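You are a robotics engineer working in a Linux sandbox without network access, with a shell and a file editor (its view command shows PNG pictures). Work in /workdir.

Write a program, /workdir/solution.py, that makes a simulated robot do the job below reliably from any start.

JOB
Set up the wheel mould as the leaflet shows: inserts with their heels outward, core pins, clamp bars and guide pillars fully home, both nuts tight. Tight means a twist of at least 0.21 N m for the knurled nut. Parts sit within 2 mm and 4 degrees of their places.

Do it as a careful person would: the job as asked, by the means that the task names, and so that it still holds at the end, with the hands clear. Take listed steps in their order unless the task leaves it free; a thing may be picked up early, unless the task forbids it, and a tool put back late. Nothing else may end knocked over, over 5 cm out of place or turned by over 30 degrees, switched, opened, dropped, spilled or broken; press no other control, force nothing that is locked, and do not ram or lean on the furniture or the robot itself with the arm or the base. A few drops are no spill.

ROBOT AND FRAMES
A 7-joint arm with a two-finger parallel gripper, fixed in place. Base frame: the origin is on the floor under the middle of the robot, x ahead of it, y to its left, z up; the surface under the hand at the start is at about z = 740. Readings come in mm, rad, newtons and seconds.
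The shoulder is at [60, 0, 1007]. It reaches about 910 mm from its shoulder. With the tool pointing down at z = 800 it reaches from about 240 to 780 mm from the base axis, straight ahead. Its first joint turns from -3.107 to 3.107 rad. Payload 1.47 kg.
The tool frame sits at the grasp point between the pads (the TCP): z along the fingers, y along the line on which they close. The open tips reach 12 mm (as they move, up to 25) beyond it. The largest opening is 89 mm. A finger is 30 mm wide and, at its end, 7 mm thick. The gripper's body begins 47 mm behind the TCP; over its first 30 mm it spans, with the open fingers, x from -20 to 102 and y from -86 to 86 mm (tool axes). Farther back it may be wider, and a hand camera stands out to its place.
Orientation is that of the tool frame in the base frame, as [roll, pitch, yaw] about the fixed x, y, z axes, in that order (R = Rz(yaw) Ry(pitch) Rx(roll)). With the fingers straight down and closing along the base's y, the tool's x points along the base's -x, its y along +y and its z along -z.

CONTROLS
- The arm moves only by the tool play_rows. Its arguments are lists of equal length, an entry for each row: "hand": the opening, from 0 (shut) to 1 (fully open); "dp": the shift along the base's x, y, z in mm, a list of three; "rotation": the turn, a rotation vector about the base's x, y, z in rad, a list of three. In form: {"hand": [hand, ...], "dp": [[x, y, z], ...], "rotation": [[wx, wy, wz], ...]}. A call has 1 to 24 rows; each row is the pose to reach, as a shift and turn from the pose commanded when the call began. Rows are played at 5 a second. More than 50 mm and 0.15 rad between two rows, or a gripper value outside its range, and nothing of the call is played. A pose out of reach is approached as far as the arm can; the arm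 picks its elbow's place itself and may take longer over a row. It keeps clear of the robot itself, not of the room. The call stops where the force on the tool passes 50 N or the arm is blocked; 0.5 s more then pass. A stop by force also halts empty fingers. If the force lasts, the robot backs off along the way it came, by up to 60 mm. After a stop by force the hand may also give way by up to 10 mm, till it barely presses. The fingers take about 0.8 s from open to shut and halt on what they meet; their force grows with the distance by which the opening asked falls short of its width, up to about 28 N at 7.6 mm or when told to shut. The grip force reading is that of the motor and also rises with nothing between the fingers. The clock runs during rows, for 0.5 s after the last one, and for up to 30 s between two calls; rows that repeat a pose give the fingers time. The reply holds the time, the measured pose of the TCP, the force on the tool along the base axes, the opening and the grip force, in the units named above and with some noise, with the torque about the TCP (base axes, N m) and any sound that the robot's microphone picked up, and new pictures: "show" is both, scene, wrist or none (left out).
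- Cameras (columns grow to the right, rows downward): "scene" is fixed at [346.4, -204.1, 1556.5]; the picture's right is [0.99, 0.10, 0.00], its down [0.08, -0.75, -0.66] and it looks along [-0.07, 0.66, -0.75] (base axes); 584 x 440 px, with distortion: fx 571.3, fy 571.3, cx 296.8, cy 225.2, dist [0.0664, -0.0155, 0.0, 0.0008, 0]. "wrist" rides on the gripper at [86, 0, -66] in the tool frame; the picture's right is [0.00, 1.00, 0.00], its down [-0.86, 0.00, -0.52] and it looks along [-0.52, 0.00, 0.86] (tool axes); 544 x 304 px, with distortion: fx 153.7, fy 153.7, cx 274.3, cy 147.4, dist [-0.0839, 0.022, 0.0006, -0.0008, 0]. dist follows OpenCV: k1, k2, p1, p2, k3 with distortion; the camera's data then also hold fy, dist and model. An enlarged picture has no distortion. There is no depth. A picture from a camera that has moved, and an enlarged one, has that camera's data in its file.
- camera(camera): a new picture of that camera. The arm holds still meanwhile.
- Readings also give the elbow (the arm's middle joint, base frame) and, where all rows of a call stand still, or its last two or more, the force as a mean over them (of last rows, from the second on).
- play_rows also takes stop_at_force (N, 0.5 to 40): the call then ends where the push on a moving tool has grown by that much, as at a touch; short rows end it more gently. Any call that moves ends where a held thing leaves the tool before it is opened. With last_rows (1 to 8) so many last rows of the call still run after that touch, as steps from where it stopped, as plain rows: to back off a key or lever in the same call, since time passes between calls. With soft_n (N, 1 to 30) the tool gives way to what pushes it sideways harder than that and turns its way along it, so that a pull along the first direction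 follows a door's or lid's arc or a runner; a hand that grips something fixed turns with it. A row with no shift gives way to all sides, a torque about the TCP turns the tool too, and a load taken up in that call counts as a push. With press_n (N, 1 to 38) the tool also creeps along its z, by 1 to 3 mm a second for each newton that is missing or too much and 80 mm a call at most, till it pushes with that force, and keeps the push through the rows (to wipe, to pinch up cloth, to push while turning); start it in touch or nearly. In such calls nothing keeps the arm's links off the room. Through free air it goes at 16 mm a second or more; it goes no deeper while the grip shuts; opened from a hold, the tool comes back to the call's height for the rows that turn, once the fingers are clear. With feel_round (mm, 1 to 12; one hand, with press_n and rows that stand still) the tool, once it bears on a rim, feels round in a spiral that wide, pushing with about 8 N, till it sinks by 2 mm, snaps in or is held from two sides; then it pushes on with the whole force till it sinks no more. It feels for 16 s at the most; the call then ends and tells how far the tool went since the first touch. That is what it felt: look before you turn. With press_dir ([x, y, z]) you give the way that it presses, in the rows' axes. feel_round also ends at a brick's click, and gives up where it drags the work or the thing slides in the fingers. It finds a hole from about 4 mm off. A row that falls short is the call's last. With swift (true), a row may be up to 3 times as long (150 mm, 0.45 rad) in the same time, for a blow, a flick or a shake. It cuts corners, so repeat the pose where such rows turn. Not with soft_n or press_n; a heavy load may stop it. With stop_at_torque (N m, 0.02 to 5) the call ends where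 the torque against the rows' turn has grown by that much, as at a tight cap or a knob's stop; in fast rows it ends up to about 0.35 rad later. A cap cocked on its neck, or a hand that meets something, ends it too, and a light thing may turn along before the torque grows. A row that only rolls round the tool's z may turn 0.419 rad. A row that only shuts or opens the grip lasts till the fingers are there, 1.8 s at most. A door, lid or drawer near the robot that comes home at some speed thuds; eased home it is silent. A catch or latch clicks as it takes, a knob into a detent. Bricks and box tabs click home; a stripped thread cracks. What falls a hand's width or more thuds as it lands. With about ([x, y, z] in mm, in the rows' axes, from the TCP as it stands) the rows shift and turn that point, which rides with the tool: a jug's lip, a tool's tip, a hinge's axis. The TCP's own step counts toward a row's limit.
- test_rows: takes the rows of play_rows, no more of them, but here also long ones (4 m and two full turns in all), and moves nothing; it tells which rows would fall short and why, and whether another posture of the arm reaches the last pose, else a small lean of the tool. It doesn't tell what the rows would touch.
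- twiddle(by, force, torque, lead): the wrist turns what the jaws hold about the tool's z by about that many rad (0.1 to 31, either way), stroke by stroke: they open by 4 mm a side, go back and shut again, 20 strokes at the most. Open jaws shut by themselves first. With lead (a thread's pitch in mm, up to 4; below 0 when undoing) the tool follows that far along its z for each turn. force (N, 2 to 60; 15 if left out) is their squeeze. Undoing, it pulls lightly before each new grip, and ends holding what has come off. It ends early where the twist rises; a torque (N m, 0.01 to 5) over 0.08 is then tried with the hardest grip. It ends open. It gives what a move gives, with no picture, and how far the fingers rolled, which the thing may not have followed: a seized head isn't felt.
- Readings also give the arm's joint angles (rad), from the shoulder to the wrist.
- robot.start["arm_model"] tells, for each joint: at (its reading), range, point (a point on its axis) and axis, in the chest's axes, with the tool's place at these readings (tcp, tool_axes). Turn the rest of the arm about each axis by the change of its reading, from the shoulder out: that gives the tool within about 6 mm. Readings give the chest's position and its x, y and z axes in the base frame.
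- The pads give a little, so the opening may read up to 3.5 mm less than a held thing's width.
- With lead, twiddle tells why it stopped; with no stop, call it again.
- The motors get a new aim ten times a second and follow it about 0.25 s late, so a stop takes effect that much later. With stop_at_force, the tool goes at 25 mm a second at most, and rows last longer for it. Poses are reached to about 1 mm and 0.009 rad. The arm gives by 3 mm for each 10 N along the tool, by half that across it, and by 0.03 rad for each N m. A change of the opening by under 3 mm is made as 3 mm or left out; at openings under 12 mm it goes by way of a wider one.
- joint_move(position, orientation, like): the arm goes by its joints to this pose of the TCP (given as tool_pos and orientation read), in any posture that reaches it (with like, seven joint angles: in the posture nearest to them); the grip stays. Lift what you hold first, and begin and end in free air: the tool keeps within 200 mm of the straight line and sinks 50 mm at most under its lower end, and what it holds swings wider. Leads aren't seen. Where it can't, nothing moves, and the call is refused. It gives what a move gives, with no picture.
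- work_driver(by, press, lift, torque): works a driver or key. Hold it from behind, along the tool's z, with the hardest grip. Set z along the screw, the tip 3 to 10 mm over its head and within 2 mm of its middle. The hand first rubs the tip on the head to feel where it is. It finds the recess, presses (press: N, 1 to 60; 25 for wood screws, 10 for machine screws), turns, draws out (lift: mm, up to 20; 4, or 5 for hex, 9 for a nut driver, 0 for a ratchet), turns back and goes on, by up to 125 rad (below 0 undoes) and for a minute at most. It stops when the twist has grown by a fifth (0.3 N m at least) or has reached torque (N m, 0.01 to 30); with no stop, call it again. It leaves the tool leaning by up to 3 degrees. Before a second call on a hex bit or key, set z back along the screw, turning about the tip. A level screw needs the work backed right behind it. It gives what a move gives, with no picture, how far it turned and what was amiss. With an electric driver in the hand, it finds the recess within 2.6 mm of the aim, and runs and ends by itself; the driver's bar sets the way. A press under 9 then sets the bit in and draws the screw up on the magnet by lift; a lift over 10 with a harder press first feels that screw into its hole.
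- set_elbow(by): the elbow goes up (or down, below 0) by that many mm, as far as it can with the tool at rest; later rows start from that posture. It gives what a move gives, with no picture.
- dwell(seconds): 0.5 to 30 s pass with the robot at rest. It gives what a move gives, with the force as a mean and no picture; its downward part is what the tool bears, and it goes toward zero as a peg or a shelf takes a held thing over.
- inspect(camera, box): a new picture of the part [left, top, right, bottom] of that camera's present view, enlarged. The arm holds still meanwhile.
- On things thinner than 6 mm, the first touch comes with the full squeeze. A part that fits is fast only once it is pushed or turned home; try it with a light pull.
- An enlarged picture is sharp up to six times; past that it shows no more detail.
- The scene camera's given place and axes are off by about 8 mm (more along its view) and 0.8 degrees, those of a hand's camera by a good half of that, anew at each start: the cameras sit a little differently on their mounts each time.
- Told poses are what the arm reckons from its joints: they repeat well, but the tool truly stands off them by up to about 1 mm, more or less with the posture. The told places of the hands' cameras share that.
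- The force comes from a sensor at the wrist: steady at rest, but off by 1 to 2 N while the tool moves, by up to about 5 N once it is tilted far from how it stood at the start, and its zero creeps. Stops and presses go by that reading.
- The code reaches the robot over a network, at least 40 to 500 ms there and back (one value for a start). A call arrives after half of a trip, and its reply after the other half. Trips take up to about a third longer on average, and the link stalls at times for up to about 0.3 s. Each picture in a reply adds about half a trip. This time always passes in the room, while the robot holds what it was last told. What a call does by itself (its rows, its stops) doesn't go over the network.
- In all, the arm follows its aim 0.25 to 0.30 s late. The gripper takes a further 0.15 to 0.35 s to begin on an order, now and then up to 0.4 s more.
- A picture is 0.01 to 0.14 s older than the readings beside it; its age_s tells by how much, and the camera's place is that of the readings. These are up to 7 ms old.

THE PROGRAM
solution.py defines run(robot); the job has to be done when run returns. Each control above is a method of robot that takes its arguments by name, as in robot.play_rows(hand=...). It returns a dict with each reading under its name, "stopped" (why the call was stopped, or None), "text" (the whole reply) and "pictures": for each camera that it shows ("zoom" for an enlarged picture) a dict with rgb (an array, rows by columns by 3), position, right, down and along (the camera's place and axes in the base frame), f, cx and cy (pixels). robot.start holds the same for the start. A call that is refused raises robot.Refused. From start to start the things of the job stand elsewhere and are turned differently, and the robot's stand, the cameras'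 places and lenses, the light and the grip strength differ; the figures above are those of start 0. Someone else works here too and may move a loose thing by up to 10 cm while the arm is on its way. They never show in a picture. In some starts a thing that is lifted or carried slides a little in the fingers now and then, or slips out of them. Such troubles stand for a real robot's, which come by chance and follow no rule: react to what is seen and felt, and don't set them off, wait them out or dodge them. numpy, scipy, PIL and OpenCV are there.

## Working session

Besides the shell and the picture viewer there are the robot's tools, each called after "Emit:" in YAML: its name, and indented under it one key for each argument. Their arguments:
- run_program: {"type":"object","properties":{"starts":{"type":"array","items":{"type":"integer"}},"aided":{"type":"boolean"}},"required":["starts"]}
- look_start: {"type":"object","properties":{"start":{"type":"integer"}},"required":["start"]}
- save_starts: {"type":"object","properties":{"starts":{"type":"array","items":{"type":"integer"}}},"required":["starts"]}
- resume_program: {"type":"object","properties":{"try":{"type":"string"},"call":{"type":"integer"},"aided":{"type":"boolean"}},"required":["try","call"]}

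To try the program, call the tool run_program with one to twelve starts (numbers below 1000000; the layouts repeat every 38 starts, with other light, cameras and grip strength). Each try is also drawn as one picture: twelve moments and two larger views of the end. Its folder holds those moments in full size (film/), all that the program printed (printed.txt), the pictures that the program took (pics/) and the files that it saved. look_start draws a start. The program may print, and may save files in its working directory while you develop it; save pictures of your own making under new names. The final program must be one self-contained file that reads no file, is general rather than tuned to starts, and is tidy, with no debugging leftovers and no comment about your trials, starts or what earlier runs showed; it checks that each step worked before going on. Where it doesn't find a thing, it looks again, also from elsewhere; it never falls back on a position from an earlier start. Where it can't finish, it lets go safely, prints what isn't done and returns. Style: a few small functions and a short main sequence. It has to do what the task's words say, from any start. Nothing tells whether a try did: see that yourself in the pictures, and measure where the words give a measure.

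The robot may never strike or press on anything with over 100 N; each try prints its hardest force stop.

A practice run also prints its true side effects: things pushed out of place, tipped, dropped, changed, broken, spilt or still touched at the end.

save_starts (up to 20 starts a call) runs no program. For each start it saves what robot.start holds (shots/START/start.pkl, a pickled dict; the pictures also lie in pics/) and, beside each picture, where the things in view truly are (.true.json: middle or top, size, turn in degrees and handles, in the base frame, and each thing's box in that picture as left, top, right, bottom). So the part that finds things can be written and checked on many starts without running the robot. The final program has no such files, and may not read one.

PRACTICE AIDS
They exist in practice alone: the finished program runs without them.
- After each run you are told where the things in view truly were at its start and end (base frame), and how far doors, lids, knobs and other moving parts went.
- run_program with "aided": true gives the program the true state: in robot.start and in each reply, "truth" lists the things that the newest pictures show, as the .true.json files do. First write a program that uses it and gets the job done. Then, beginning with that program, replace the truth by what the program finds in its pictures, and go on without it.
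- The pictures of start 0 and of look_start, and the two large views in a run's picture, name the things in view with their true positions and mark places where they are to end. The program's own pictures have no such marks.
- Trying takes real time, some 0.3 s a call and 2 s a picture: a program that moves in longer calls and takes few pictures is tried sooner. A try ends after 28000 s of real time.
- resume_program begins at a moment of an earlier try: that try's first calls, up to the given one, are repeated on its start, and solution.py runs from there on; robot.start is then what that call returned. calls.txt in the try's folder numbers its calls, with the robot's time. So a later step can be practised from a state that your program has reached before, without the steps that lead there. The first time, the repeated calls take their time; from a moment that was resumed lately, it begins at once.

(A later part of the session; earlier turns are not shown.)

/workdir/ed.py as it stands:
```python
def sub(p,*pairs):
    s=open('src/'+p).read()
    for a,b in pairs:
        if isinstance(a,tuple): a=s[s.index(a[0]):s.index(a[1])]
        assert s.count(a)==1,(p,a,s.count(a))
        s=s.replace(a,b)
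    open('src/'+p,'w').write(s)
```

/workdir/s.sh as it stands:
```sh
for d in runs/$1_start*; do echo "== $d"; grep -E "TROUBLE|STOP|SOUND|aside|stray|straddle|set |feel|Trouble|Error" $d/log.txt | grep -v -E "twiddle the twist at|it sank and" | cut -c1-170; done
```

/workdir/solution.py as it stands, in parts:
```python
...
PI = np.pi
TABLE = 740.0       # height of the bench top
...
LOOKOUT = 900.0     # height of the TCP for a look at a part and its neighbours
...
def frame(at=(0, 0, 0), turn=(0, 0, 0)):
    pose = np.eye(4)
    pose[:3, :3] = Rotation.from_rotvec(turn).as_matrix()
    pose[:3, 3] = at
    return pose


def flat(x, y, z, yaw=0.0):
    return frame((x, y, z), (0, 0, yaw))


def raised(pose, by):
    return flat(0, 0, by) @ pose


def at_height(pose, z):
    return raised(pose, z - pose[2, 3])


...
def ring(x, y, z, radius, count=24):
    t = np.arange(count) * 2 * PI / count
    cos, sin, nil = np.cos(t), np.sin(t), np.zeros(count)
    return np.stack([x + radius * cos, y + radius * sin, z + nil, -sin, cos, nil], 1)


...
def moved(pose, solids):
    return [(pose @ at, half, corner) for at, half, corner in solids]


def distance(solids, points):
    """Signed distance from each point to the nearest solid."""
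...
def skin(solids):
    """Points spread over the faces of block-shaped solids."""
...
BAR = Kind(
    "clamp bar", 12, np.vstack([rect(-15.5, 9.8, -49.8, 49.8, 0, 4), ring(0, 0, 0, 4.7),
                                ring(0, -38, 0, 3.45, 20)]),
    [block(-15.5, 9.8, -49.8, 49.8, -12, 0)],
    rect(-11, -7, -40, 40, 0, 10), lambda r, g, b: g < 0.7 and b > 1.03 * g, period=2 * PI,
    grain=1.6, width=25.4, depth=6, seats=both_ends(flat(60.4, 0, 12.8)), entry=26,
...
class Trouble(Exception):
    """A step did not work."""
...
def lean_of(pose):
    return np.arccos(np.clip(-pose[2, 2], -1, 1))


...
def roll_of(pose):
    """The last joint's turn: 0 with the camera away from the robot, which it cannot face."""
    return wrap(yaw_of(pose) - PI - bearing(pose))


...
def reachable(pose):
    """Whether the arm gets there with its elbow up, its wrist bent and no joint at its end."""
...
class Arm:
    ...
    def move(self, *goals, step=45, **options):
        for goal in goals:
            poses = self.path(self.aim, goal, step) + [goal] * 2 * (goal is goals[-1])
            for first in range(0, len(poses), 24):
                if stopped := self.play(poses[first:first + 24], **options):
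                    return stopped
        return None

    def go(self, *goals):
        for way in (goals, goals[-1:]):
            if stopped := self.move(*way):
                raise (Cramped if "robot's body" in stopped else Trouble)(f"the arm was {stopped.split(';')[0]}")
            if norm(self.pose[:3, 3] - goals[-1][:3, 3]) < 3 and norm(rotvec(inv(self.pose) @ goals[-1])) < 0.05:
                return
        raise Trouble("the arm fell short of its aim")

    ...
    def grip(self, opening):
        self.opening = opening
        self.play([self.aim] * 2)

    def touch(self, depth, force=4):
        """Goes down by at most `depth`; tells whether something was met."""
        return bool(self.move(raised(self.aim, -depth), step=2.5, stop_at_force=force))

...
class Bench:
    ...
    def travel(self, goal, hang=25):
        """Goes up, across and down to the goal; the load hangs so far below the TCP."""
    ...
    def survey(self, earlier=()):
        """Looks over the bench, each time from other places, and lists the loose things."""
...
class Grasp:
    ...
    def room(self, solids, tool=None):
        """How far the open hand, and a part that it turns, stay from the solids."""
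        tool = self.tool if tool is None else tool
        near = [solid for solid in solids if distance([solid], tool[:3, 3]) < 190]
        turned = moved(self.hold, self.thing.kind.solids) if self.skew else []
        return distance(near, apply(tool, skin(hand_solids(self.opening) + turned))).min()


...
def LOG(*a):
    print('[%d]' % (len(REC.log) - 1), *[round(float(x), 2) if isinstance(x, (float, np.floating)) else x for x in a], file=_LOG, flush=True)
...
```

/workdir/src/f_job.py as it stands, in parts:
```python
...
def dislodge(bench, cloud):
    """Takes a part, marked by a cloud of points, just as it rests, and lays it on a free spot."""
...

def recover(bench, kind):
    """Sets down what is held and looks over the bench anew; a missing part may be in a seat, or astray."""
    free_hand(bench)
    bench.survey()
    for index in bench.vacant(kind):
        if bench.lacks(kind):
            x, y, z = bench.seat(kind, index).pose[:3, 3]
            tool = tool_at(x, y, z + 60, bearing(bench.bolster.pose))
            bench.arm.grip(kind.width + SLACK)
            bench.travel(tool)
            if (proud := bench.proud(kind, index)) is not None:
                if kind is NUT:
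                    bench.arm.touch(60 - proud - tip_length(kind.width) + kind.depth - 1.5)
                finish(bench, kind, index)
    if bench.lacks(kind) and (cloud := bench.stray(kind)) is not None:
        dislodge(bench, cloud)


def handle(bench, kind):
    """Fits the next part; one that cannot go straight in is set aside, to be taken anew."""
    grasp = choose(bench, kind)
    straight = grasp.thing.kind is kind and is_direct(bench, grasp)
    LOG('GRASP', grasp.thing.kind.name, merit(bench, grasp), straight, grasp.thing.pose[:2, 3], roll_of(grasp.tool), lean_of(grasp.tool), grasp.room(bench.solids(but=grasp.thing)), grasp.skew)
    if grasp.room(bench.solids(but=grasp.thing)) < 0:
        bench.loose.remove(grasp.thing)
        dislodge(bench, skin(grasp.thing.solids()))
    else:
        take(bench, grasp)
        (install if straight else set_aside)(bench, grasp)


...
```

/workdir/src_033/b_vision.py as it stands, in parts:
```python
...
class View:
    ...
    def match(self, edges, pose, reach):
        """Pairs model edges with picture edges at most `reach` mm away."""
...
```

Emit:
run_program:
  starts: [104,210,211,212,213,214,215,216,217,219]

```text
start 104: the program ran to its end; ended at 1095 s after 559 calls; force stops 0; side effects: none; picture: runs/035_start104/film.png
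truly, at the start (base frame, mm): cavity insert middle [310.0, 278.0, 753.0], turned -31.0 degrees; core pin middle [615.0, 348.0, 755.0], turned -42.0 degrees; cavity insert middle [228.0, 411.0, 753.0], turned 166.0 degrees; core pin middle [498.0, 245.0, 755.0], turned -84.0 degrees; cavity insert middle [187.0, 566.0, 753.0], turned -154.0 degrees; core pin middle [544.0, 224.0, 755.0], turned 58.0 degrees; cavity insert middle [55.0, 575.0, 753.0], turned 175.0 degrees; core pin middle [237.0, 303.0, 755.0], turned 164.0 degrees; clamp bar middle [167.0, 765.0, 746.0], turned 78.0 degrees; guide pillar middle [169.0, 489.0, 775.0], turned -37.0 degrees; clamp bar middle [465.0, 513.0, 746.0], turned -118.0 degrees; guide pillar middle [101.0, 473.0, 775.0], turned -84.0 degrees; knurled nut middle [181.0, 342.0, 747.0], turned 67.0 degrees; knurled nut middle [369.0, 249.0, 747.0], turned -169.0 degrees; mould bolster middle [359.0, 458.0, 767.0], turned -45.0 degrees; core pin holder middle [527.0, 336.0, 750.0], turned -45.0 degrees
truly, at the end (base frame, mm): cavity insert middle [314.0, 454.0, 767.0], turned 135.0 degrees; core pin middle [354.0, 490.0, 775.0], turned 33.0 degrees; cavity insert middle [393.0, 452.0, 767.0], turned -45.0 degrees; core pin middle [353.0, 416.0, 775.0], turned -17.0 degrees; cavity insert middle [355.0, 413.0, 767.0], turned -45.0 degrees; core pin middle [315.0, 452.0, 775.0], turned 43.0 degrees; cavity insert middle [352.0, 492.0, 767.0], turned 135.0 degrees; core pin middle [391.0, 454.0, 775.0], turned -150.0 degrees; clamp bar middle [313.0, 494.0, 774.0], turned 134.0 degrees; guide pillar middle [262.0, 482.0, 779.0], turned 8.0 degrees; clamp bar middle [394.0, 413.0, 774.0], turned -45.0 degrees; guide pillar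 middle [444.0, 424.0, 779.0], turned -69.0 degrees; knurled nut middle [311.0, 495.0, 787.0], turned 88.0 degrees; knurled nut middle [396.0, 410.0, 787.0], turned 121.0 degrees; mould bolster middle [359.0, 458.0, 767.0], turned -45.0 degrees; core pin holder middle [527.0, 336.0, 750.0], turned -45.0 degrees
The wheel mould is set up.
real 733 calls 560

start 210: the program ran to its end; ended at 1285 s after 574 calls; force stops 0; side effects: none; picture: runs/035_start210/film.png
truly, at the start (base frame, mm): cavity insert middle [146.0, 636.0, 753.0], turned -103.0 degrees; core pin middle [459.0, 512.0, 755.0], turned -69.0 degrees; cavity insert middle [111.0, 460.0, 753.0], turned -64.0 degrees; core pin middle [182.0, 451.0, 755.0], turned -91.0 degrees; cavity insert middle [124.0, 746.0, 753.0], turned 150.0 degrees; core pin middle [373.0, 381.0, 755.0], turned 108.0 degrees; cavity insert middle [350.0, 613.0, 753.0], turned -32.0 degrees; core pin middle [223.0, 655.0, 755.0], turned 67.0 degrees; clamp bar middle [189.0, 354.0, 746.0], turned -149.0 degrees; guide pillar middle [131.0, 543.0, 775.0], turned -77.0 degrees; clamp bar middle [423.0, 265.0, 746.0], turned -60.0 degrees; guide pillar middle [89.0, 558.0, 775.0], turned -39.0 degrees; knurled nut middle [322.0, 357.0, 747.0], turned -26.0 degrees; knurled nut middle [242.0, 421.0, 747.0], turned -28.0 degrees; mould bolster middle [288.0, 529.0, 767.0], turned -45.0 degrees
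truly, at the end (base frame, mm): cavity insert middle [284.0, 484.0, 767.0], turned -45.0 degrees; core pin middle [245.0, 523.0, 775.0], turned -84.0 degrees; cavity insert middle [322.0, 522.0, 767.0], turned -45.0 degrees; core pin middle [320.0, 524.0, 775.0], turned -46.0 degrees; cavity insert middle [243.0, 525.0, 767.0], turned 135.0 degrees; core pin middle [282.0, 486.0, 775.0], turned -177.0 degrees; cavity insert middle [281.0, 563.0, 767.0], turned 135.0 degrees; core pin middle [283.0, 561.0, 775.0], turned 82.0 degrees; clamp bar middle [242.0, 564.0, 774.0], turned 135.0 degrees; guide pillar middle [374.0, 495.0, 779.0], turned -62.0 degrees; clamp bar middle [323.0, 483.0, 774.0], turned -45.0 degrees; guide pillar middle [192.0, 553.0, 779.0], turned 6.0 degrees; knurled nut middle [240.0, 566.0, 787.0], turned -95.0 degrees; knurled nut middle [325.0, 481.0, 787.0], turned -97.0 degrees; mould bolster middle [288.0, 529.0, 767.0], turned -45.0 degrees; core pin holder middle [456.0, 407.0, 750.0], turned -45.0 degrees
The wheel mould is set up.
real 821 calls 575

start 211: the program ran to its end; ended at 1498 s after 666 calls; force stops 0; side effects: none; picture: runs/035_start211/film.png
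truly, at the start (base frame, mm): cavity insert middle [331.0, 415.0, 753.0], turned 106.0 degrees; core pin middle [415.0, 388.0, 755.0], turned -39.0 degrees; cavity insert middle [265.0, 622.0, 753.0], turned -134.0 degrees; core pin middle [669.0, 465.0, 755.0], turned 119.0 degrees; cavity insert middle [377.0, 634.0, 753.0], turned -132.0 degrees; core pin middle [791.0, 394.0, 755.0], turned -138.0 degrees; cavity insert middle [219.0, 681.0, 753.0], turned -99.0 degrees; core pin middle [719.0, 446.0, 755.0], turned -37.0 degrees; clamp bar middle [141.0, 574.0, 746.0], turned 132.0 degrees; guide pillar middle [268.0, 398.0, 775.0], turned -29.0 degrees; clamp bar middle [505.0, 303.0, 746.0], turned 122.0 degrees; guide pillar middle [352.0, 567.0, 775.0], turned -60.0 degrees; knurled nut middle [399.0, 312.0, 747.0], turned -134.0 degrees; knurled nut middle [574.0, 201.0, 747.0], turned 40.0 degrees
truly, at the end (base frame, mm): cavity insert middle [420.0, 490.0, 767.0], turned 135.0 degrees; core pin middle [422.0, 487.0, 775.0], turned -83.0 degrees; cavity insert middle [499.0, 487.0, 767.0], turned -45.0 degrees; core pin middle [497.0, 489.0, 775.0], turned -176.0 degrees; cavity insert middle [458.0, 528.0, 767.0], turned 135.0 degrees; core pin middle [459.0, 451.0, 775.0], turned -123.0 degrees; cavity insert middle [461.0, 449.0, 767.0], turned -45.0 degrees; core pin middle [460.0, 526.0, 775.0], turned -112.0 degrees; clamp bar middle [499.0, 448.0, 774.0], turned -45.0 degrees; guide pillar middle [368.0, 517.0, 779.0], turned -109.0 degrees; clamp bar middle [418.0, 529.0, 774.0], turned 135.0 degrees; guide pillar middle [551.0, 459.0, 779.0], turned -135.0 degrees; knurled nut middle [417.0, 530.0, 787.0], turned 157.0 degrees; knurled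 nut middle [502.0, 446.0, 787.0], turned 1.0 degrees; mould bolster middle [465.0, 493.0, 767.0], turned -45.0 degrees; core pin holder middle [633.0, 371.0, 750.0], turned -45.0 degrees
The wheel mould is set up.
real 900 calls 667

start 212: the program ran to its end; ended at 1446 s after 816 calls; force stops 0; side effects: none; picture: runs/035_start212/film.png
truly, at the start (base frame, mm): cavity insert middle [299.0, 667.0, 753.0], turned 134.0 degrees; core pin middle [166.0, 433.0, 755.0], turned -43.0 degrees; cavity insert middle [111.0, 703.0, 753.0], turned -108.0 degrees; core pin middle [496.0, 380.0, 755.0], turned 98.0 degrees; cavity insert middle [128.0, 783.0, 753.0], turned -114.0 degrees; core pin middle [536.0, 556.0, 755.0], turned -123.0 degrees; cavity insert middle [2.0, 555.0, 753.0], turned 128.0 degrees; core pin middle [133.0, 505.0, 755.0], turned -3.0 degrees; clamp bar middle [79.0, 490.0, 746.0], turned 51.0 degrees; guide pillar middle [146.0, 638.0, 775.0], turned -16.0 degrees; clamp bar middle [406.0, 522.0, 746.0], turned 142.0 degrees; guide pillar middle [111.0, 618.0, 775.0], turned -9.0 degrees; knurled nut middle [525.0, 426.0, 747.0], turned 117.0 degrees; knurled nut middle [239.0, 365.0, 747.0], turned 165.0 degrees; mould bolster middle [253.0, 564.0, 767.0], turned -45.0 degrees; core pin holder middle [421.0, 442.0, 750.0], turned -45.0 degrees
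truly, at the end (base frame, mm): cavity insert middle [246.0, 598.0, 767.0], turned 135.0 degrees; core pin middle [284.0, 560.0, 775.0], turned 2.0 degrees; cavity insert middle [249.0, 519.0, 767.0], turned -45.0 degrees; core pin middle [246.0, 522.0, 775.0], turned 174.0 degrees; cavity insert middle [286.0, 557.0, 767.0], turned -45.0 degrees; core pin middle [210.0, 558.0, 775.0], turned -81.0 degrees; cavity insert middle [208.0, 560.0, 767.0], turned 135.0 degrees; core pin middle [247.0, 596.0, 775.0], turned 42.0 degrees; clamp bar middle [183.0, 496.0, 746.0], turned 49.0 degrees; guide pillar middle [146.0, 638.0, 775.0], turned -16.0 degrees; clamp bar middle [207.0, 599.0, 774.0], turned 135.0 degrees; guide pillar middle [111.0, 618.0, 775.0], turned -9.0 degrees; knurled nut middle [525.0, 426.0, 747.0], turned 117.0 degrees; knurled nut middle [239.0, 365.0, 747.0], turned 165.0 degrees; mould bolster middle [253.0, 564.0, 767.0], turned -45.0 degrees; core pin holder middle [421.0, 442.0, 750.0], turned -45.0 degrees
Stopped, as no way was found to fit the clamp bar. Not fitted: 1 x clamp bar, 2 x knurled nut, 2 x guide pillar
real 1070 calls 817

start 213: the program ran to its end; ended at 1718 s after 825 calls; force stops 0; side effects: none; picture: runs/035_start213/film.png
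truly, at the start (base frame, mm): cavity insert middle [413.0, 272.0, 753.0], turned -150.0 degrees; core pin middle [558.0, 246.0, 755.0], turned 142.0 degrees; cavity insert middle [219.0, 631.0, 753.0], turned 35.0 degrees; core pin middle [653.0, 434.0, 755.0], turned -37.0 degrees; cavity insert middle [151.0, 587.0, 753.0], turned -4.0 degrees; core pin middle [400.0, 329.0, 755.0], turned -168.0 degrees; cavity insert middle [300.0, 562.0, 753.0], turned -94.0 degrees; core pin middle [496.0, 311.0, 755.0], turned -126.0 degrees; clamp bar middle [299.0, 375.0, 746.0], turned 30.0 degrees; guide pillar middle [239.0, 360.0, 775.0], turned -39.0 degrees; clamp bar middle [508.0, 183.0, 746.0], turned 170.0 degrees; guide pillar middle [203.0, 398.0, 775.0], turned -37.0 degrees; knurled nut middle [274.0, 302.0, 747.0], turned -122.0 degrees; knurled nut middle [703.0, 469.0, 747.0], turned -100.0 degrees
truly, at the end (base frame, mm): cavity insert middle [425.0, 413.0, 767.0], turned -46.0 degrees; core pin middle [461.0, 454.0, 775.0], turned -143.0 degrees; cavity insert middle [384.0, 455.0, 767.0], turned 135.0 degrees; core pin middle [425.0, 491.0, 775.0], turned 39.0 degrees; cavity insert middle [423.0, 492.0, 767.0], turned 135.0 degrees; core pin middle [387.0, 453.0, 775.0], turned -77.0 degrees; cavity insert middle [464.0, 452.0, 767.0], turned -45.0 degrees; core pin middle [423.0, 415.0, 775.0], turned -39.0 degrees; clamp bar middle [464.0, 412.0, 774.0], turned -45.0 degrees; guide pillar middle [515.0, 424.0, 779.0], turned -114.0 degrees; clamp bar middle [383.0, 494.0, 774.0], turned 135.0 degrees; guide pillar middle [333.0, 482.0, 779.0], turned 8.0 degrees; knurled nut middle [382.0, 495.0, 787.0], turned 144.0 degrees; knurled nut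 middle [467.0, 410.0, 787.0], turned -168.0 degrees; mould bolster middle [429.0, 458.0, 767.0], turned -45.0 degrees; mould leaflet middle [545.0, 693.0, 873.0], turned -36.0 degrees
The wheel mould is set up.
real 1196 calls 826

start 214: the program ran to its end; ended at 1164 s after 582 calls; force stops 0; side effects: none; picture: runs/035_start214/film.png
truly, at the start (base frame, mm): cavity insert middle [80.0, 540.0, 753.0], turned 180.0 degrees; core pin middle [474.0, 513.0, 755.0], turned 151.0 degrees; cavity insert middle [273.0, 700.0, 753.0], turned 72.0 degrees; core pin middle [319.0, 309.0, 755.0], turned 104.0 degrees; cavity insert middle [212.0, 553.0, 753.0], turned -129.0 degrees; core pin middle [476.0, 239.0, 755.0], turned 120.0 degrees; cavity insert middle [138.0, 420.0, 753.0], turned -125.0 degrees; core pin middle [554.0, 407.0, 755.0], turned 29.0 degrees; clamp bar middle [341.0, 199.0, 746.0], turned 56.0 degrees; guide pillar middle [264.0, 522.0, 775.0], turned -59.0 degrees; clamp bar middle [237.0, 363.0, 746.0], turned -26.0 degrees; guide pillar middle [166.0, 526.0, 775.0], turned -27.0 degrees; knurled nut middle [607.0, 373.0, 747.0], turned 34.0 degrees; knurled nut middle [532.0, 169.0, 747.0], turned -161.0 degrees; mould bolster middle [394.0, 423.0, 767.0], turned -45.0 degrees; red tape gun middle [-54.0, 702.0, 769.0], turned -25.0 degrees
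truly, at the end (base frame, mm): cavity insert middle [428.0, 416.0, 767.0], turned -45.0 degrees; core pin middle [388.0, 380.0, 775.0], turned 106.0 degrees; cavity insert middle [350.0, 419.0, 767.0], turned 135.0 degrees; core pin middle [352.0, 417.0, 775.0], turned 59.0 degrees; cavity insert middle [388.0, 457.0, 767.0], turned 135.0 degrees; core pin middle [426.0, 418.0, 775.0], turned -165.0 degrees; cavity insert middle [390.0, 378.0, 767.0], turned -45.0 degrees; core pin middle [390.0, 455.0, 775.0], turned -16.0 degrees; clamp bar middle [348.0, 458.0, 774.0], turned 135.0 degrees; guide pillar middle [480.0, 389.0, 779.0], turned -41.0 degrees; clamp bar middle [429.0, 377.0, 774.0], turned -45.0 degrees; guide pillar middle [298.0, 447.0, 779.0], turned 17.0 degrees; knurled nut middle [431.0, 375.0, 787.0], turned 26.0 degrees; knurled nut middle [346.0, 460.0, 787.0], turned 155.0 degrees; mould bolster middle [394.0, 423.0, 767.0], turned -45.0 degrees; core pin holder middle [562.0, 301.0, 750.0], turned -45.0 degrees
The wheel mould is set up.
real 827 calls 583

start 215: the program ran to its end; ended at 1288 s after 581 calls; force stops 0; side effects: none; picture: runs/035_start215/film.png
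truly, at the start (base frame, mm): cavity insert middle [171.0, 663.0, 753.0], turned -129.0 degrees; core pin middle [320.0, 172.0, 755.0], turned -89.0 degrees; cavity insert middle [158.0, 525.0, 753.0], turned 125.0 degrees; core pin middle [327.0, 278.0, 755.0], turned -112.0 degrees; cavity insert middle [312.0, 530.0, 753.0], turned 43.0 degrees; core pin middle [283.0, 268.0, 755.0], turned -36.0 degrees; cavity insert middle [64.0, 491.0, 753.0], turned 134.0 degrees; core pin middle [290.0, 325.0, 755.0], turned -128.0 degrees; clamp bar middle [205.0, 372.0, 746.0], turned 32.0 degrees; guide pillar middle [220.0, 460.0, 775.0], turned -49.0 degrees; clamp bar middle [111.0, 376.0, 746.0], turned 46.0 degrees; guide pillar middle [90.0, 548.0, 775.0], turned -64.0 degrees; knurled nut middle [449.0, 238.0, 747.0], turned 27.0 degrees; knurled nut middle [652.0, 414.0, 747.0], turned -172.0 degrees; core pin holder middle [527.0, 265.0, 750.0], turned -45.0 degrees; mould bolster middle [359.0, 387.0, 767.0], turned -45.0 degrees
truly, at the end (base frame, mm): cavity insert middle [355.0, 342.0, 767.0], turned -45.0 degrees; core pin middle [391.0, 382.0, 775.0], turned -13.0 degrees; cavity insert middle [314.0, 383.0, 767.0], turned 135.0 degrees; core pin middle [316.0, 381.0, 775.0], turned -158.0 degrees; cavity insert middle [393.0, 380.0, 767.0], turned -45.0 degrees; core pin middle [354.0, 419.0, 775.0], turned -81.0 degrees; cavity insert middle [352.0, 421.0, 767.0], turned 135.0 degrees; core pin middle [352.0, 344.0, 775.0], turned -173.0 degrees; clamp bar middle [394.0, 341.0, 774.0], turned -45.0 degrees; guide pillar middle [263.0, 411.0, 779.0], turned -4.0 degrees; clamp bar middle [313.0, 422.0, 774.0], turned 135.0 degrees; guide pillar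 middle [445.0, 353.0, 779.0], turned -170.0 degrees; knurled nut middle [396.0, 339.0, 787.0], turned 85.0 degrees; knurled nut middle [311.0, 424.0, 787.0], turned 62.0 degrees; mould bolster middle [359.0, 387.0, 767.0], turned -45.0 degrees; mould leaflet middle [490.0, 650.0, 873.0], turned -40.0 degrees
The wheel mould is set up.
real 830 calls 582

start 216: the program ran to its end; ended at 1393 s after 698 calls; force stops 0; side effects: none; picture: runs/035_start216/film.png
truly, at the start (base frame, mm): cavity insert middle [311.0, 326.0, 753.0], turned 111.0 degrees; core pin middle [289.0, 270.0, 755.0], turned -119.0 degrees; cavity insert middle [4.0, 610.0, 753.0], turned -125.0 degrees; core pin middle [363.0, 355.0, 755.0], turned 14.0 degrees; cavity insert middle [430.0, 545.0, 753.0], turned 160.0 degrees; core pin middle [522.0, 434.0, 747.0], turned 156.0 degrees; cavity insert middle [152.0, 480.0, 753.0], turned -170.0 degrees; core pin middle [478.0, 226.0, 755.0], turned -126.0 degrees; clamp bar middle [198.0, 352.0, 746.0], turned -92.0 degrees; guide pillar middle [89.0, 435.0, 775.0], turned -36.0 degrees; clamp bar middle [416.0, 224.0, 746.0], turned 143.0 degrees; guide pillar middle [134.0, 558.0, 775.0], turned -77.0 degrees; knurled nut middle [558.0, 312.0, 747.0], turned 72.0 degrees; knurled nut middle [275.0, 382.0, 747.0], turned 141.0 degrees
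truly, at the end (base frame, mm): cavity insert middle [278.0, 490.0, 767.0], turned 135.0 degrees; core pin middle [318.0, 526.0, 775.0], turned -44.0 degrees; cavity insert middle [319.0, 448.0, 767.0], turned -45.0 degrees; core pin middle [355.0, 489.0, 775.0], turned 27.0 degrees; cavity insert middle [357.0, 487.0, 767.0], turned -45.0 degrees; core pin middle [317.0, 451.0, 775.0], turned -103.0 degrees; cavity insert middle [316.0, 528.0, 767.0], turned 135.0 degrees; core pin middle [280.0, 488.0, 775.0], turned -139.0 degrees; clamp bar middle [358.0, 447.0, 774.0], turned -45.0 degrees; guide pillar middle [227.0, 517.0, 779.0], turned -111.0 degrees; clamp bar middle [277.0, 529.0, 774.0], turned 135.0 degrees; guide pillar middle [409.0, 459.0, 779.0], turned -152.0 degrees; knurled nut middle [360.0, 445.0, 787.0], turned 117.0 degrees; knurled nut middle [276.0, 530.0, 787.0], turned 71.0 degrees; mould bolster middle [323.0, 493.0, 767.0], turned -45.0 degrees; core pin holder middle [466.0, 390.0, 750.0], turned -22.0 degrees
The wheel mould is set up.
real 970 calls 699

start 217: the program ran to its end; ended at 1298 s after 652 calls; force stops 0; side effects: none; picture: runs/035_start217/film.png
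truly, at the start (base frame, mm): cavity insert middle [394.0, 580.0, 753.0], turned 131.0 degrees; core pin middle [514.0, 283.0, 755.0], turned -105.0 degrees; cavity insert middle [202.0, 618.0, 753.0], turned -133.0 degrees; core pin middle [443.0, 240.0, 755.0], turned -72.0 degrees; cavity insert middle [0.0, 555.0, 753.0], turned 145.0 degrees; core pin middle [324.0, 356.0, 755.0], turned 53.0 degrees; cavity insert middle [260.0, 692.0, 753.0], turned -81.0 degrees; core pin middle [597.0, 495.0, 755.0], turned 132.0 degrees; clamp bar middle [158.0, 732.0, 746.0], turned -136.0 degrees; guide pillar middle [163.0, 448.0, 775.0], turned -45.0 degrees; clamp bar middle [236.0, 348.0, 746.0], turned -178.0 degrees; guide pillar middle [96.0, 545.0, 775.0], turned -11.0 degrees; knurled nut middle [360.0, 294.0, 747.0], turned -170.0 degrees; knurled nut middle [414.0, 328.0, 747.0], turned -112.0 degrees; core pin holder middle [491.0, 371.0, 750.0], turned -45.0 degrees; mould bolster middle [323.0, 493.0, 767.0], turned -45.0 degrees
truly, at the end (base frame, mm): cavity insert middle [317.0, 528.0, 767.0], turned 135.0 degrees; core pin middle [281.0, 487.0, 775.0], turned -120.0 degrees; cavity insert middle [320.0, 449.0, 767.0], turned -45.0 degrees; core pin middle [319.0, 526.0, 775.0], turned -88.0 degrees; cavity insert middle [278.0, 489.0, 767.0], turned 135.0 degrees; core pin middle [356.0, 489.0, 775.0], turned 98.0 degrees; cavity insert middle [358.0, 487.0, 767.0], turned -45.0 degrees; core pin middle [318.0, 451.0, 775.0], turned 88.0 degrees; clamp bar middle [358.0, 448.0, 774.0], turned -45.0 degrees; clamp bar middle [278.0, 529.0, 774.0], turned 135.0 degrees; guide pillar middle [227.0, 517.0, 779.0], turned -86.0 degrees; knurled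 nut middle [360.0, 446.0, 787.0], turned 121.0 degrees; knurled nut middle [276.0, 530.0, 787.0], turned -61.0 degrees; mould bolster middle [323.0, 493.0, 767.0], turned -45.0 degrees; mould leaflet middle [455.0, 752.0, 873.0], turned -51.0 degrees; core pin holder middle [491.0, 371.0, 750.0], turned -45.0 degrees
The wheel mould is set up.
real 913 calls 653

start 219: the program ran to its end; ended at 1279 s after 604 calls; force stops 0; side effects: none; picture: runs/035_start219/film.png
truly, at the start (base frame, mm): cavity insert middle [309.0, 368.0, 753.0], turned -37.0 degrees; core pin middle [595.0, -42.0, 755.0], turned 165.0 degrees; cavity insert middle [596.0, 285.0, 753.0], turned 42.0 degrees; core pin middle [275.0, -11.0, 755.0], turned -140.0 degrees; cavity insert middle [589.0, 186.0, 753.0], turned 7.0 degrees; core pin middle [359.0, -25.0, 755.0], turned -148.0 degrees; cavity insert middle [303.0, 298.0, 753.0], turned 96.0 degrees; core pin middle [612.0, 102.0, 755.0], turned 70.0 degrees; clamp bar middle [310.0, 119.0, 746.0], turned -103.0 degrees; guide pillar middle [379.0, 222.0, 775.0], turned -82.0 degrees; clamp bar middle [338.0, -175.0, 746.0], turned -51.0 degrees; guide pillar middle [439.0, 245.0, 775.0], turned -109.0 degrees; knurled nut middle [586.0, 15.0, 747.0], turned -144.0 degrees; knurled nut middle [555.0, -228.0, 747.0], turned -127.0 degrees; mould bolster middle [478.0, 70.0, 767.0], turned -90.0 degrees; mould leaflet middle [751.0, 115.0, 873.0], turned -95.0 degrees
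truly, at the end (base frame, mm): cavity insert middle [443.0, 41.0, 767.0], turned -90.0 degrees; core pin middle [497.0, 96.0, 775.0], turned 75.0 degrees; cavity insert middle [443.0, 99.0, 767.0], turned 90.0 degrees; core pin middle [443.0, 96.0, 775.0], turned -49.0 degrees; cavity insert middle [497.0, 99.0, 767.0], turned 90.0 degrees; core pin middle [497.0, 44.0, 775.0], turned -88.0 degrees; cavity insert middle [497.0, 41.0, 767.0], turned -90.0 degrees; core pin middle [443.0, 44.0, 775.0], turned 71.0 degrees; clamp bar middle [470.0, 13.0, 774.0], turned -90.0 degrees; guide pillar middle [426.0, 155.0, 779.0], turned -141.0 degrees; clamp bar middle [470.0, 127.0, 774.0], turned 90.0 degrees; guide pillar middle [514.0, -15.0, 779.0], turned 162.0 degrees; knurled nut middle [470.0, 130.0, 787.0], turned -138.0 degrees; knurled nut middle [470.0, 10.0, 787.0], turned -61.0 degrees; mould bolster middle [478.0, 70.0, 767.0], turned -90.0 degrees; mould leaflet middle [751.0, 115.0, 873.0], turned -95.0 degrees
The wheel mould is set up.
real 893 calls 605
```

```bash
cd /workdir; sh s.sh 035 | grep -v "^\[.*set True" | cut -c1-130; grep -n "clamp bar" runs/035_start212/log.txt | head -1;  awk -F'[][]' '$2>=400' runs/035_start212/log.txt | grep -v elbow | cut -c1-150 | head -70
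```

```text
== runs/035_start104
[366] aside [-282.86  -56.47] -0.98 0.5
== runs/035_start210
[161] aside [219.26 -63.45] 1.33 0.5
== runs/035_start211
[157] aside [254.31 -57.67] 0.06 0.2
[250] aside [254.53 -56.71] 0.06 0.35
[297] aside [-198.19  -84.39] -0.72 0.5
[344] aside [261.66 -49.35] -0.99 0.65
[572] STOP play_rows stopped in row 6: the held thing left the tool; the commanded pose is now the measured one
[572] TROUBLE the arm was stopped in row 6: the held thing left the tool 0.0
[629] aside [254.53 -99.06] -1.0 0.96
== runs/035_start212
[99] aside [162.54 -63.88] 0.05 0.2
[156] aside [162.68 -63.52] 0.05 0.2
[204] aside [-155.69 -112.96] -1.06 0.5
[355] aside [162.56 -63.82] -0.21 0.25
[358] STOP play_rows stopped in row 13: the held thing left the tool; the commanded pose is now the measured one
[358] TROUBLE the arm was stopped in row 13: the held thing left the tool 0.0
[408] stray [(489, [407.0, 463.0, 777.0])]
[413] straddle [407.47 462.7  787.68] 34.79 788.3 13.7
[509] STOP play_rows stopped in row 10: the held thing left the tool; the commanded pose is now the measured one
[509] TROUBLE the arm was stopped in row 10: the held thing left the tool 0.0
[545] TROUBLE the clamp bar is not where it was 32.3
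[578] aside [-148.82 -148.16] -0.03 0.2
[618] straddle none
[618] TROUBLE no clamp bar is to be seen 31.9
[645] straddle none
[645] TROUBLE no clamp bar is to be seen 32.7
[675] straddle none
[675] TROUBLE no clamp bar is to be seen 32.7
[701] straddle none
[701] TROUBLE no clamp bar is to be seen 32.7
[730] straddle none
[730] TROUBLE no clamp bar is to be seen 32.7
[760] straddle none
[760] TROUBLE no clamp bar is to be seen 32.7
[786] straddle none
[786] TROUBLE no clamp bar is to be seen 32.7
[815] straddle none
== runs/035_start213
[165] TROUBLE the insert is not where it was 42.8
[245] STOP play_rows stopped in row 4: the held thing left the tool; the commanded pose is now the measured one
[245] TROUBLE the arm was stopped in row 4: the held thing left the tool 0.0
[331] aside [162.5  -63.99] -0.07 0.2
[377] aside [ 105.52 -148.88] -0.16 0.0
[395] aside [-162.66   -6.47] -1.19 0.96
[399] STOP play_rows stopped in row 3: the held thing left the tool; the commanded pose is now the measured one
[399] TROUBLE the arm was stopped in row 3: the held thing left the tool 0.0
[431] aside [-198.4  -112.41] -0.75 0.61
[523] aside [-219.29  -34.83] -0.75 0.5
[524] STOP play_rows stopped in row 4: the held thing left the tool; the commanded pose is now the measured one
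[524] TROUBLE the arm was stopped in row 4: the held thing left the tool 0.0
[557] aside [ 204.77 -120.7 ] -1.02 0.65
[558] STOP play_rows stopped in row 5: the held thing left the tool; the commanded pose is now the measured one
[558] TROUBLE the arm was stopped in row 5: the held thing left the tool 0.0
[595] aside [169.53 -71.12] 1.02 0.92
[707] aside [ 205.08 -120.18] -1.04 0.92
== runs/035_start214
[164] aside [ 127.13 -113.3 ] -0.11 0.2
[354] TROUBLE the clamp bar is not where it was 32.5
== runs/035_start215
[124] aside [-190.83   77.99] -0.17 0.0
[464] aside [-197.91   85.04] -0.7 0.5
== runs/035_start216
[90] feel  [ 0.46 -0.63  0.22] [8.1, -2.1, 4.3]
[274] STOP play_rows stopped in row 5: the held thing left the tool; the commanded pose is now the measured one
[274] TROUBLE the arm was stopped in row 5: the held thing left the tool 0.0
[315] aside [162.36 -78.35] -1.3 0.0
[337] aside [-262.05 -119.29] -1.11 0.96
[383] aside [162.44 -78.18] -1.29 0.0
[401] aside [-261.93 -119.56] -1.1 0.96
[402] STOP play_rows stopped in row 5: the held thing left the tool; the commanded pose is now the measured one
[402] TROUBLE the arm was stopped in row 5: the held thing left the tool 0.0
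[433] aside [-261.93 -119.56] -1.1 0.96
== runs/035_start217
[127] TROUBLE the insert is not where it was 42.8
[196] aside [-240.72  -55.28] 0.08 0.2
[353] aside [-240.68  -55.43] 0.08 0.35
[449] aside [-190.98  -20.61] 0.7 0.35
== runs/035_start219
[68] TROUBLE the insert is not where it was 42.5
[329] aside [-139.3   100.97] -0.66 0.35
[413] feel  [ 0.56 -0.54 -1.05] [3.3, -1.7, 4.8]
150:[500] GRASP clamp bar 17.54 True [ 81.1  492.43] 0.93 0.0 55.5 0.0
[408] stray [(489, [407.0, 463.0, 777.0])]
[413] straddle [407.47 462.7  787.68] 34.79 788.3 13.7
[444] follow 0.83 [-0.91  1.07 -1.43]
[444] survey 8 ['nut0.82', 'nut0.79', 'bar0.79', 'pin0.86']
[447] sight 0.8 [ 0.54 -0.1 ] 0.0
[448] GRASP core pin 17.98 True [317.35 399.65] 0.05 0.0 35.83 0.0
[452] sight 0.97 [-0.48 -0.27] 0.0
[458] hand core pin 1.0 [ 1.05 -0.06 -0.77] [-1.81  0.24  0.01] 14.1
[459] bolster 0.76 [-0.05  0.69]
[462] hand core pin 1.0 [ 0.34 -0.28  0.78] [ 0.95  0.12 -0.01] 13.7
[463] bolster 0.66 [0.32 0.05]
[467] over [-0.24 -0.4  -0.51] [0.03 0.02 0.19]
[468] down False [0.81 0.2  0.72]
[471] SEATED core pin 1 1.0 [ 0.3  -0.28  0.31] 1.0
[499] sight 0.96 [-0.3  -0.33] -0.0
[500] GRASP clamp bar 17.54 True [ 81.1  492.43] 0.93 0.0 55.5 0.0
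[504] sight 0.97 [ 0.56 -0.08] 0.0
[509] STOP play_rows stopped in row 10: the held thing left the tool; the commanded pose is now the measured one
[509] TROUBLE the arm was stopped in row 10: the held thing left the tool 0.0
[536] follow 0.87 [-1.73 -0.36 -0.13]
[536] survey 7 ['bar0.73', 'nut0.71', 'bar0.83', 'nut0.67']
[540] sight 0.9 [ 0.05 -0.22] -0.0
[541] GRASP clamp bar -1.3 True [403.8  524.06] -0.08 0.0 0.74 0.0
[545] sight 0.11 [ 6.43 -3.23] 3.14
[545] TROUBLE the clamp bar is not where it was 32.3
[566] follow 0.93 [-0.9   0.44  0.05]
[566] survey 7 ['lar0.86', 'nut0.77', 'bar0.84', 'nut0.63']
[570] sight 0.9 [ 0.02 -0.27] 0.0
[571] GRASP clamp bar 8.95 False [424.35 570.96] -0.11 0.2 20.47 0.0
[575] sight 0.87 [-0.23 -0.23] -0.0
[578] aside [-148.82 -148.16] -0.03 0.2
[582] hand clamp bar 0.81 [ 0.52 -0.18  1.32] [-0.2   0.72  0.09] 25.5
[584] set True -0.1
[590] sight 0.9 [0.05 1.15] -0.0
[591] GRASP clamp bar 17.98 True [ 38.06 560.03] -0.04 0.0 26.89 0.0
[595] sight 0.71 [-0.05 -0.51] -0.0
[601] hand clamp bar 0.94 [-0.49 -0.42 -0.55] [ 0.21  0.51 -0.02] 25.5
[602] bolster 0.74 [-0.59 -0.63]
[605] hand clamp bar 0.9 [ 0.05 -0.08  0.58] [ 0.32  0.5  -0.04] 25.5
[606] bolster 0.82 [-0.21 -0.08]
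[610] over [-0.11 -0.4  -0.34] [ 0.06 -0.23  0.06]
[611] down False [-0.18  0.09 -1.04]
[614] SEATED clamp bar 1 0.69 [-0.39  0.1   0.37] 1.0
[617] sight 0.88 [ 0.26 -0.04] 0.0
[618] GRASP clamp bar -4.97 True [185.29 498.98] 1.09 0.0 -2.43 0.0
[618] straddle none
[618] TROUBLE no clamp bar is to be seen 31.9
[641] follow 0.8 [ 0.51  0.56 -0.54]
[641] survey 6 ['der0.89', 'nut0.81', 'nut0.74', 'bar0.82']
[644] sight 0.88 [-0.2  -0.02] -0.0
[645] GRASP clamp bar -4.9 True [185.22 498.93] 1.09 0.0 -2.35 0.0
[645] straddle none
[645] TROUBLE no clamp bar is to be seen 32.7
[671] follow 0.8 [ 0.16  1.09 -0.54]
[671] survey 6 ['der0.91', 'nut0.79', 'nut0.68', 'bar0.82']
[674] sight 0.88 [-0.22 -0.57] 0.0
[675] GRASP clamp bar -4.68 True [185.22 498.62] 1.09 0.0 -2.13 0.0
[675] straddle none
[675] TROUBLE no clamp bar is to be seen 32.7
[697] follow 0.91 [ 0.5   1.01 -0.34]
[697] survey 6 ['der0.85', 'bar0.87', 'nut0.70', 'nut0.64']
[700] sight 0.89 [ 0.35 -0.17] -0.0
[701] GRASP clamp bar -4.91 True [185.38 498.8 ] 1.09 0.0 -2.36 0.0
[701] straddle none
[701] TROUBLE no clamp bar is to be seen 32.7
[726] follow 0.81 [ 0.66  0.62 -0.49]
[726] survey 6 ['der0.87', 'nut0.78', 'nut0.72', 'bar0.83']
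[729] sight 0.89 [-0.03 -0.18] -0.0
[730] GRASP clamp bar -4.91 True [185.33 498.84] 1.09 0.0 -2.36 0.0
[730] straddle none
```

View /workdir/runs/035_start212/film.png

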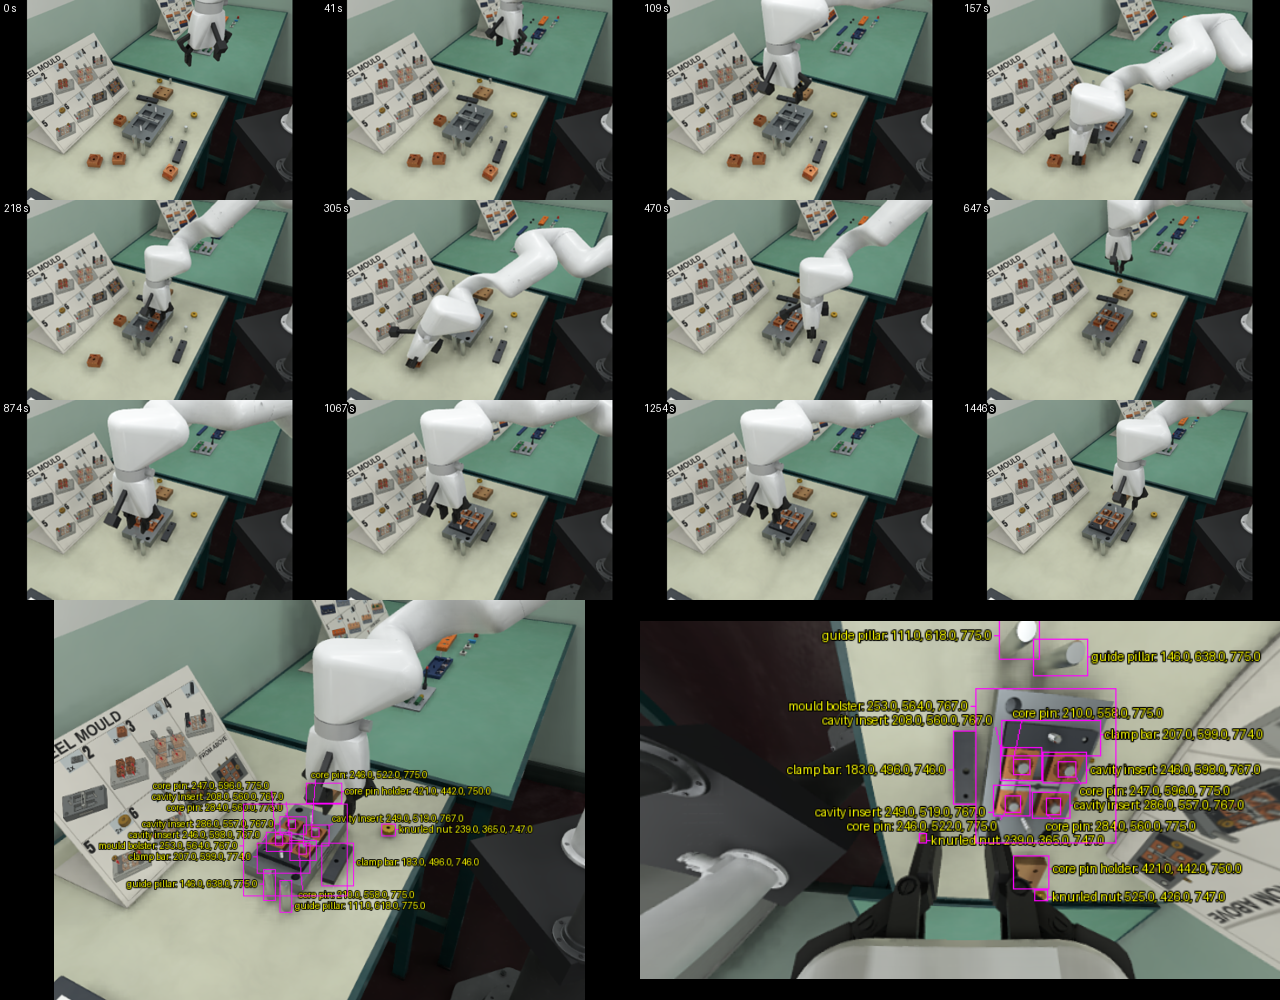

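```bash
cd /workdir && python3 - <<'E'
import glob,re,collections,numpy as np
F=sorted(glob.glob('runs/02[1-9]_start*/log.txt')+glob.glob('runs/03*_start*/log.txt'))
N=collections.Counter(); S=collections.Counter(); per=[]
for f in F:
    L=open(f).read().splitlines(); key=None; s=0
    if any('DROP' in l for l in L): continue
    for l in L:
        m=re.match(r'\[\d+\] GRASP (.*?) (-?\d+\.\d+) (True|False) \[.*?\] (\S+) (\S+)',l)
        if m:
            key=(m.group(1),'lean' if float(m.group(5))>0.05 else 'plumb'); N[key]+=1
        if 'STOP' in l and 'left the tool' in l: S[key]+=1; s+=1
    per.append(s)
for k in sorted(N): print(k,N[k],S[k],round(S[k]/N[k],3))
print(len(per),np.bincount(per))
E
awk -F'[][]' '$2>=235 && $2<=600' runs/035_start213/log.txt | grep -E "GRASP|STOP|aside|set " | cut -c1-130
```

```text
('clamp bar', 'lean') 15 2 0.133
('clamp bar', 'plumb') 139 3 0.022
('core pin', 'lean') 16 1 0.062
('core pin', 'plumb') 256 7 0.027
('fallen core pin', 'lean') 10 2 0.2
('fallen core pin', 'plumb') 4 0 0.0
('fallen guide pillar', 'lean') 7 0 0.0
('fallen guide pillar', 'plumb') 2 0 0.0
('guide pillar', 'plumb') 124 6 0.048
('insert', 'lean') 43 2 0.047
('insert', 'plumb') 283 7 0.025
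('knurled nut', 'lean') 8 0 0.0
('knurled nut', 'plumb') 119 2 0.017
('tumbled insert', 'lean') 6 0 0.0
('tumbled insert', 'plumb') 2 0 0.0
('tumbled knurled nut', 'lean') 36 1 0.028
('tumbled knurled nut', 'plumb') 17 0 0.0
79 [59 12  4  3  1]
[237] GRASP core pin 17.99 True [399.56 329.73] 0.01 0.0 27.75 0.0
[245] STOP play_rows stopped in row 4: the held thing left the tool; the commanded pose is now the measured one
[270] GRASP core pin 17.97 True [558.05 246.37] 0.06 0.0 22.69 0.0
[297] GRASP core pin 17.95 True [495.37 311.9 ] -0.1 0.0 24.62 0.0
[324] GRASP core pin 8.95 False [652.19 434.02] -0.11 0.2 32.92 0.0
[331] aside [162.5  -63.99] -0.07 0.2
[337] set True 0.36
[344] GRASP core pin 17.96 True [493.31 294.61] -0.07 0.0 36.61 0.0
[371] GRASP fallen core pin 9.07 False [364.12 360.89] 1.22 0.0 9.68 0.0
[377] aside [ 105.52 -148.88] -0.16 0.0
[382] set True -0.0
[389] GRASP fallen core pin 17.39 False [391.62 274.01] -0.16 0.61 9.47 0.0
[395] aside [-162.66   -6.47] -1.19 0.96
[399] STOP play_rows stopped in row 3: the held thing left the tool; the commanded pose is now the measured one
[425] GRASP fallen core pin -1.43 False [354.54 549.72] -1.49 0.96 1.32 0.0
[431] aside [-198.4  -112.41] -0.75 0.61
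[437] set True 0.04
[444] GRASP core pin 17.99 True [203.64 511.84] 0.01 0.0 69.8 0.0
[489] GRASP clamp bar 17.5 True [505.07 183.99] 1.01 0.0 69.76 0.0
[516] GRASP clamp bar 6.43 False [301.42 377.39] 1.1 0.5 9.48 0.0
[523] aside [-219.29  -34.83] -0.75 0.5
[524] STOP play_rows stopped in row 4: the held thing left the tool; the commanded pose is now the measured one
[550] GRASP clamp bar 6.2 False [302.9  378.37] 1.09 0.65 16.35 0.0
[557] aside [ 204.77 -120.7 ] -1.02 0.65
[558] STOP play_rows stopped in row 5: the held thing left the tool; the commanded pose is now the measured one
[588] GRASP clamp bar -0.17 False [298.01 375.9 ] -2.19 0.92 5.53 0.0
[595] aside [169.53 -71.12] 1.02 0.92
```

```bash
cd /workdir && cp -r src src_035 && python3 - <<'E'
from ed import sub
sub('f_job.py',
('''def recover(bench, kind):''','''def drag(bench, grasp):
    """Slides a flat part that leaves the fingers no room out into the open, bearing on its top."""
    arm, solids, cloud = bench.arm, bench.solids(), skin(grasp.thing.solids())
    way = max(ring(0, 0, 0, 10, 12)[:, :3],
              key=lambda way: sum(distance(solids, cloud + k * way).min() for k in (1, 2, 3)))
    arm.grip(0)
    bench.travel(frame(0.5 * way) @ raised(grasp.tool, 40))
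    if arm.touch(45):
        LOG('drag from', arm.pose[:3, 3], way, arm.state['contact_force'])
        arm.move(frame(3 * way) @ arm.aim, step=3, press_n=10)
        LOG('drag to', arm.pose[:3, 3], arm.state['contact_force'], arm.state['stopped'])
    arm.go(at_height(arm.aim, LOOKOUT))
    bench.felt = []
    bench.survey()


def recover(bench, kind):'''),
('''    if grasp.room(bench.solids(but=grasp.thing)) < 0:
        bench.loose.remove(grasp.thing)
        dislodge(bench, skin(grasp.thing.solids()))
    else:
        take(bench, grasp)
        (install if straight else set_aside)(bench, grasp)
''','''    if grasp.room(bench.solids(but=grasp.thing)) >= 0:
        take(bench, grasp)
        (install if straight else set_aside)(bench, grasp)
    else:
        bench.loose.remove(grasp.thing)
        if grasp.thing.kind is BAR:
            drag(bench, grasp)
        else:
            dislodge(bench, skin(grasp.thing.solids()))
'''))
E
cat > exp5.py <<'E'

_take, _fit_all = take, fit_all
_rng = np.random.default_rng(int(_time.time() * 1000) % 2**31)
DROPS = [3]
def take(bench, grasp):
    _take(bench, grasp)
    arm, kind = bench.arm, grasp.thing.kind
    if kind is BAR and DROPS[0] and lean_of(grasp.tool) < 0.1:
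        others = [s for t in bench.loose for s in t.solids()] + bench.leaflet
        for _ in range(600):
            gap = _rng.uniform(1, 14); side = _rng.choice([-1, 1])
            if _rng.random() < 0.75: p = flat(_rng.uniform(-60, 60), side * (61.7 + 12.7 + gap), 0, PI / 2)
            else: p = flat(side * (100 + 12.7 + gap), _rng.uniform(-20, 20), 0, 0)
            p = p @ flat(0, 0, 0, _rng.choice([0, PI]) + _rng.uniform(-0.02, 0.02)) @ flat(2.85, 0, 0)
            pose = at_height(bench.bolster.pose @ p, TABLE + 12 + 27)
            tool = pose @ inv(grasp.hold)
            if reachable(tool) and abs(roll_of(tool)) < 2 and grasp.room(others, tool) > 5 and distance(others, skin(moved(at_height(pose, TABLE + 12), BAR.solids))).min() > 5:
                DROPS[0] -= 1
                LOG('TROUBLE DROP', gap, p[:2, 3], pose[:2, 3])
                bench.travel(tool, grasp.hang)
                arm.grip(32); arm.go(raised(arm.aim, 30))
                raise Trouble('deliberate drop')
def fit_all(bench, kind):
    if kind is BAR: _fit_all(bench, kind)
E
sh b.sh; cat exp5.py >> solution.py
```

```text
1569 solution.py
```

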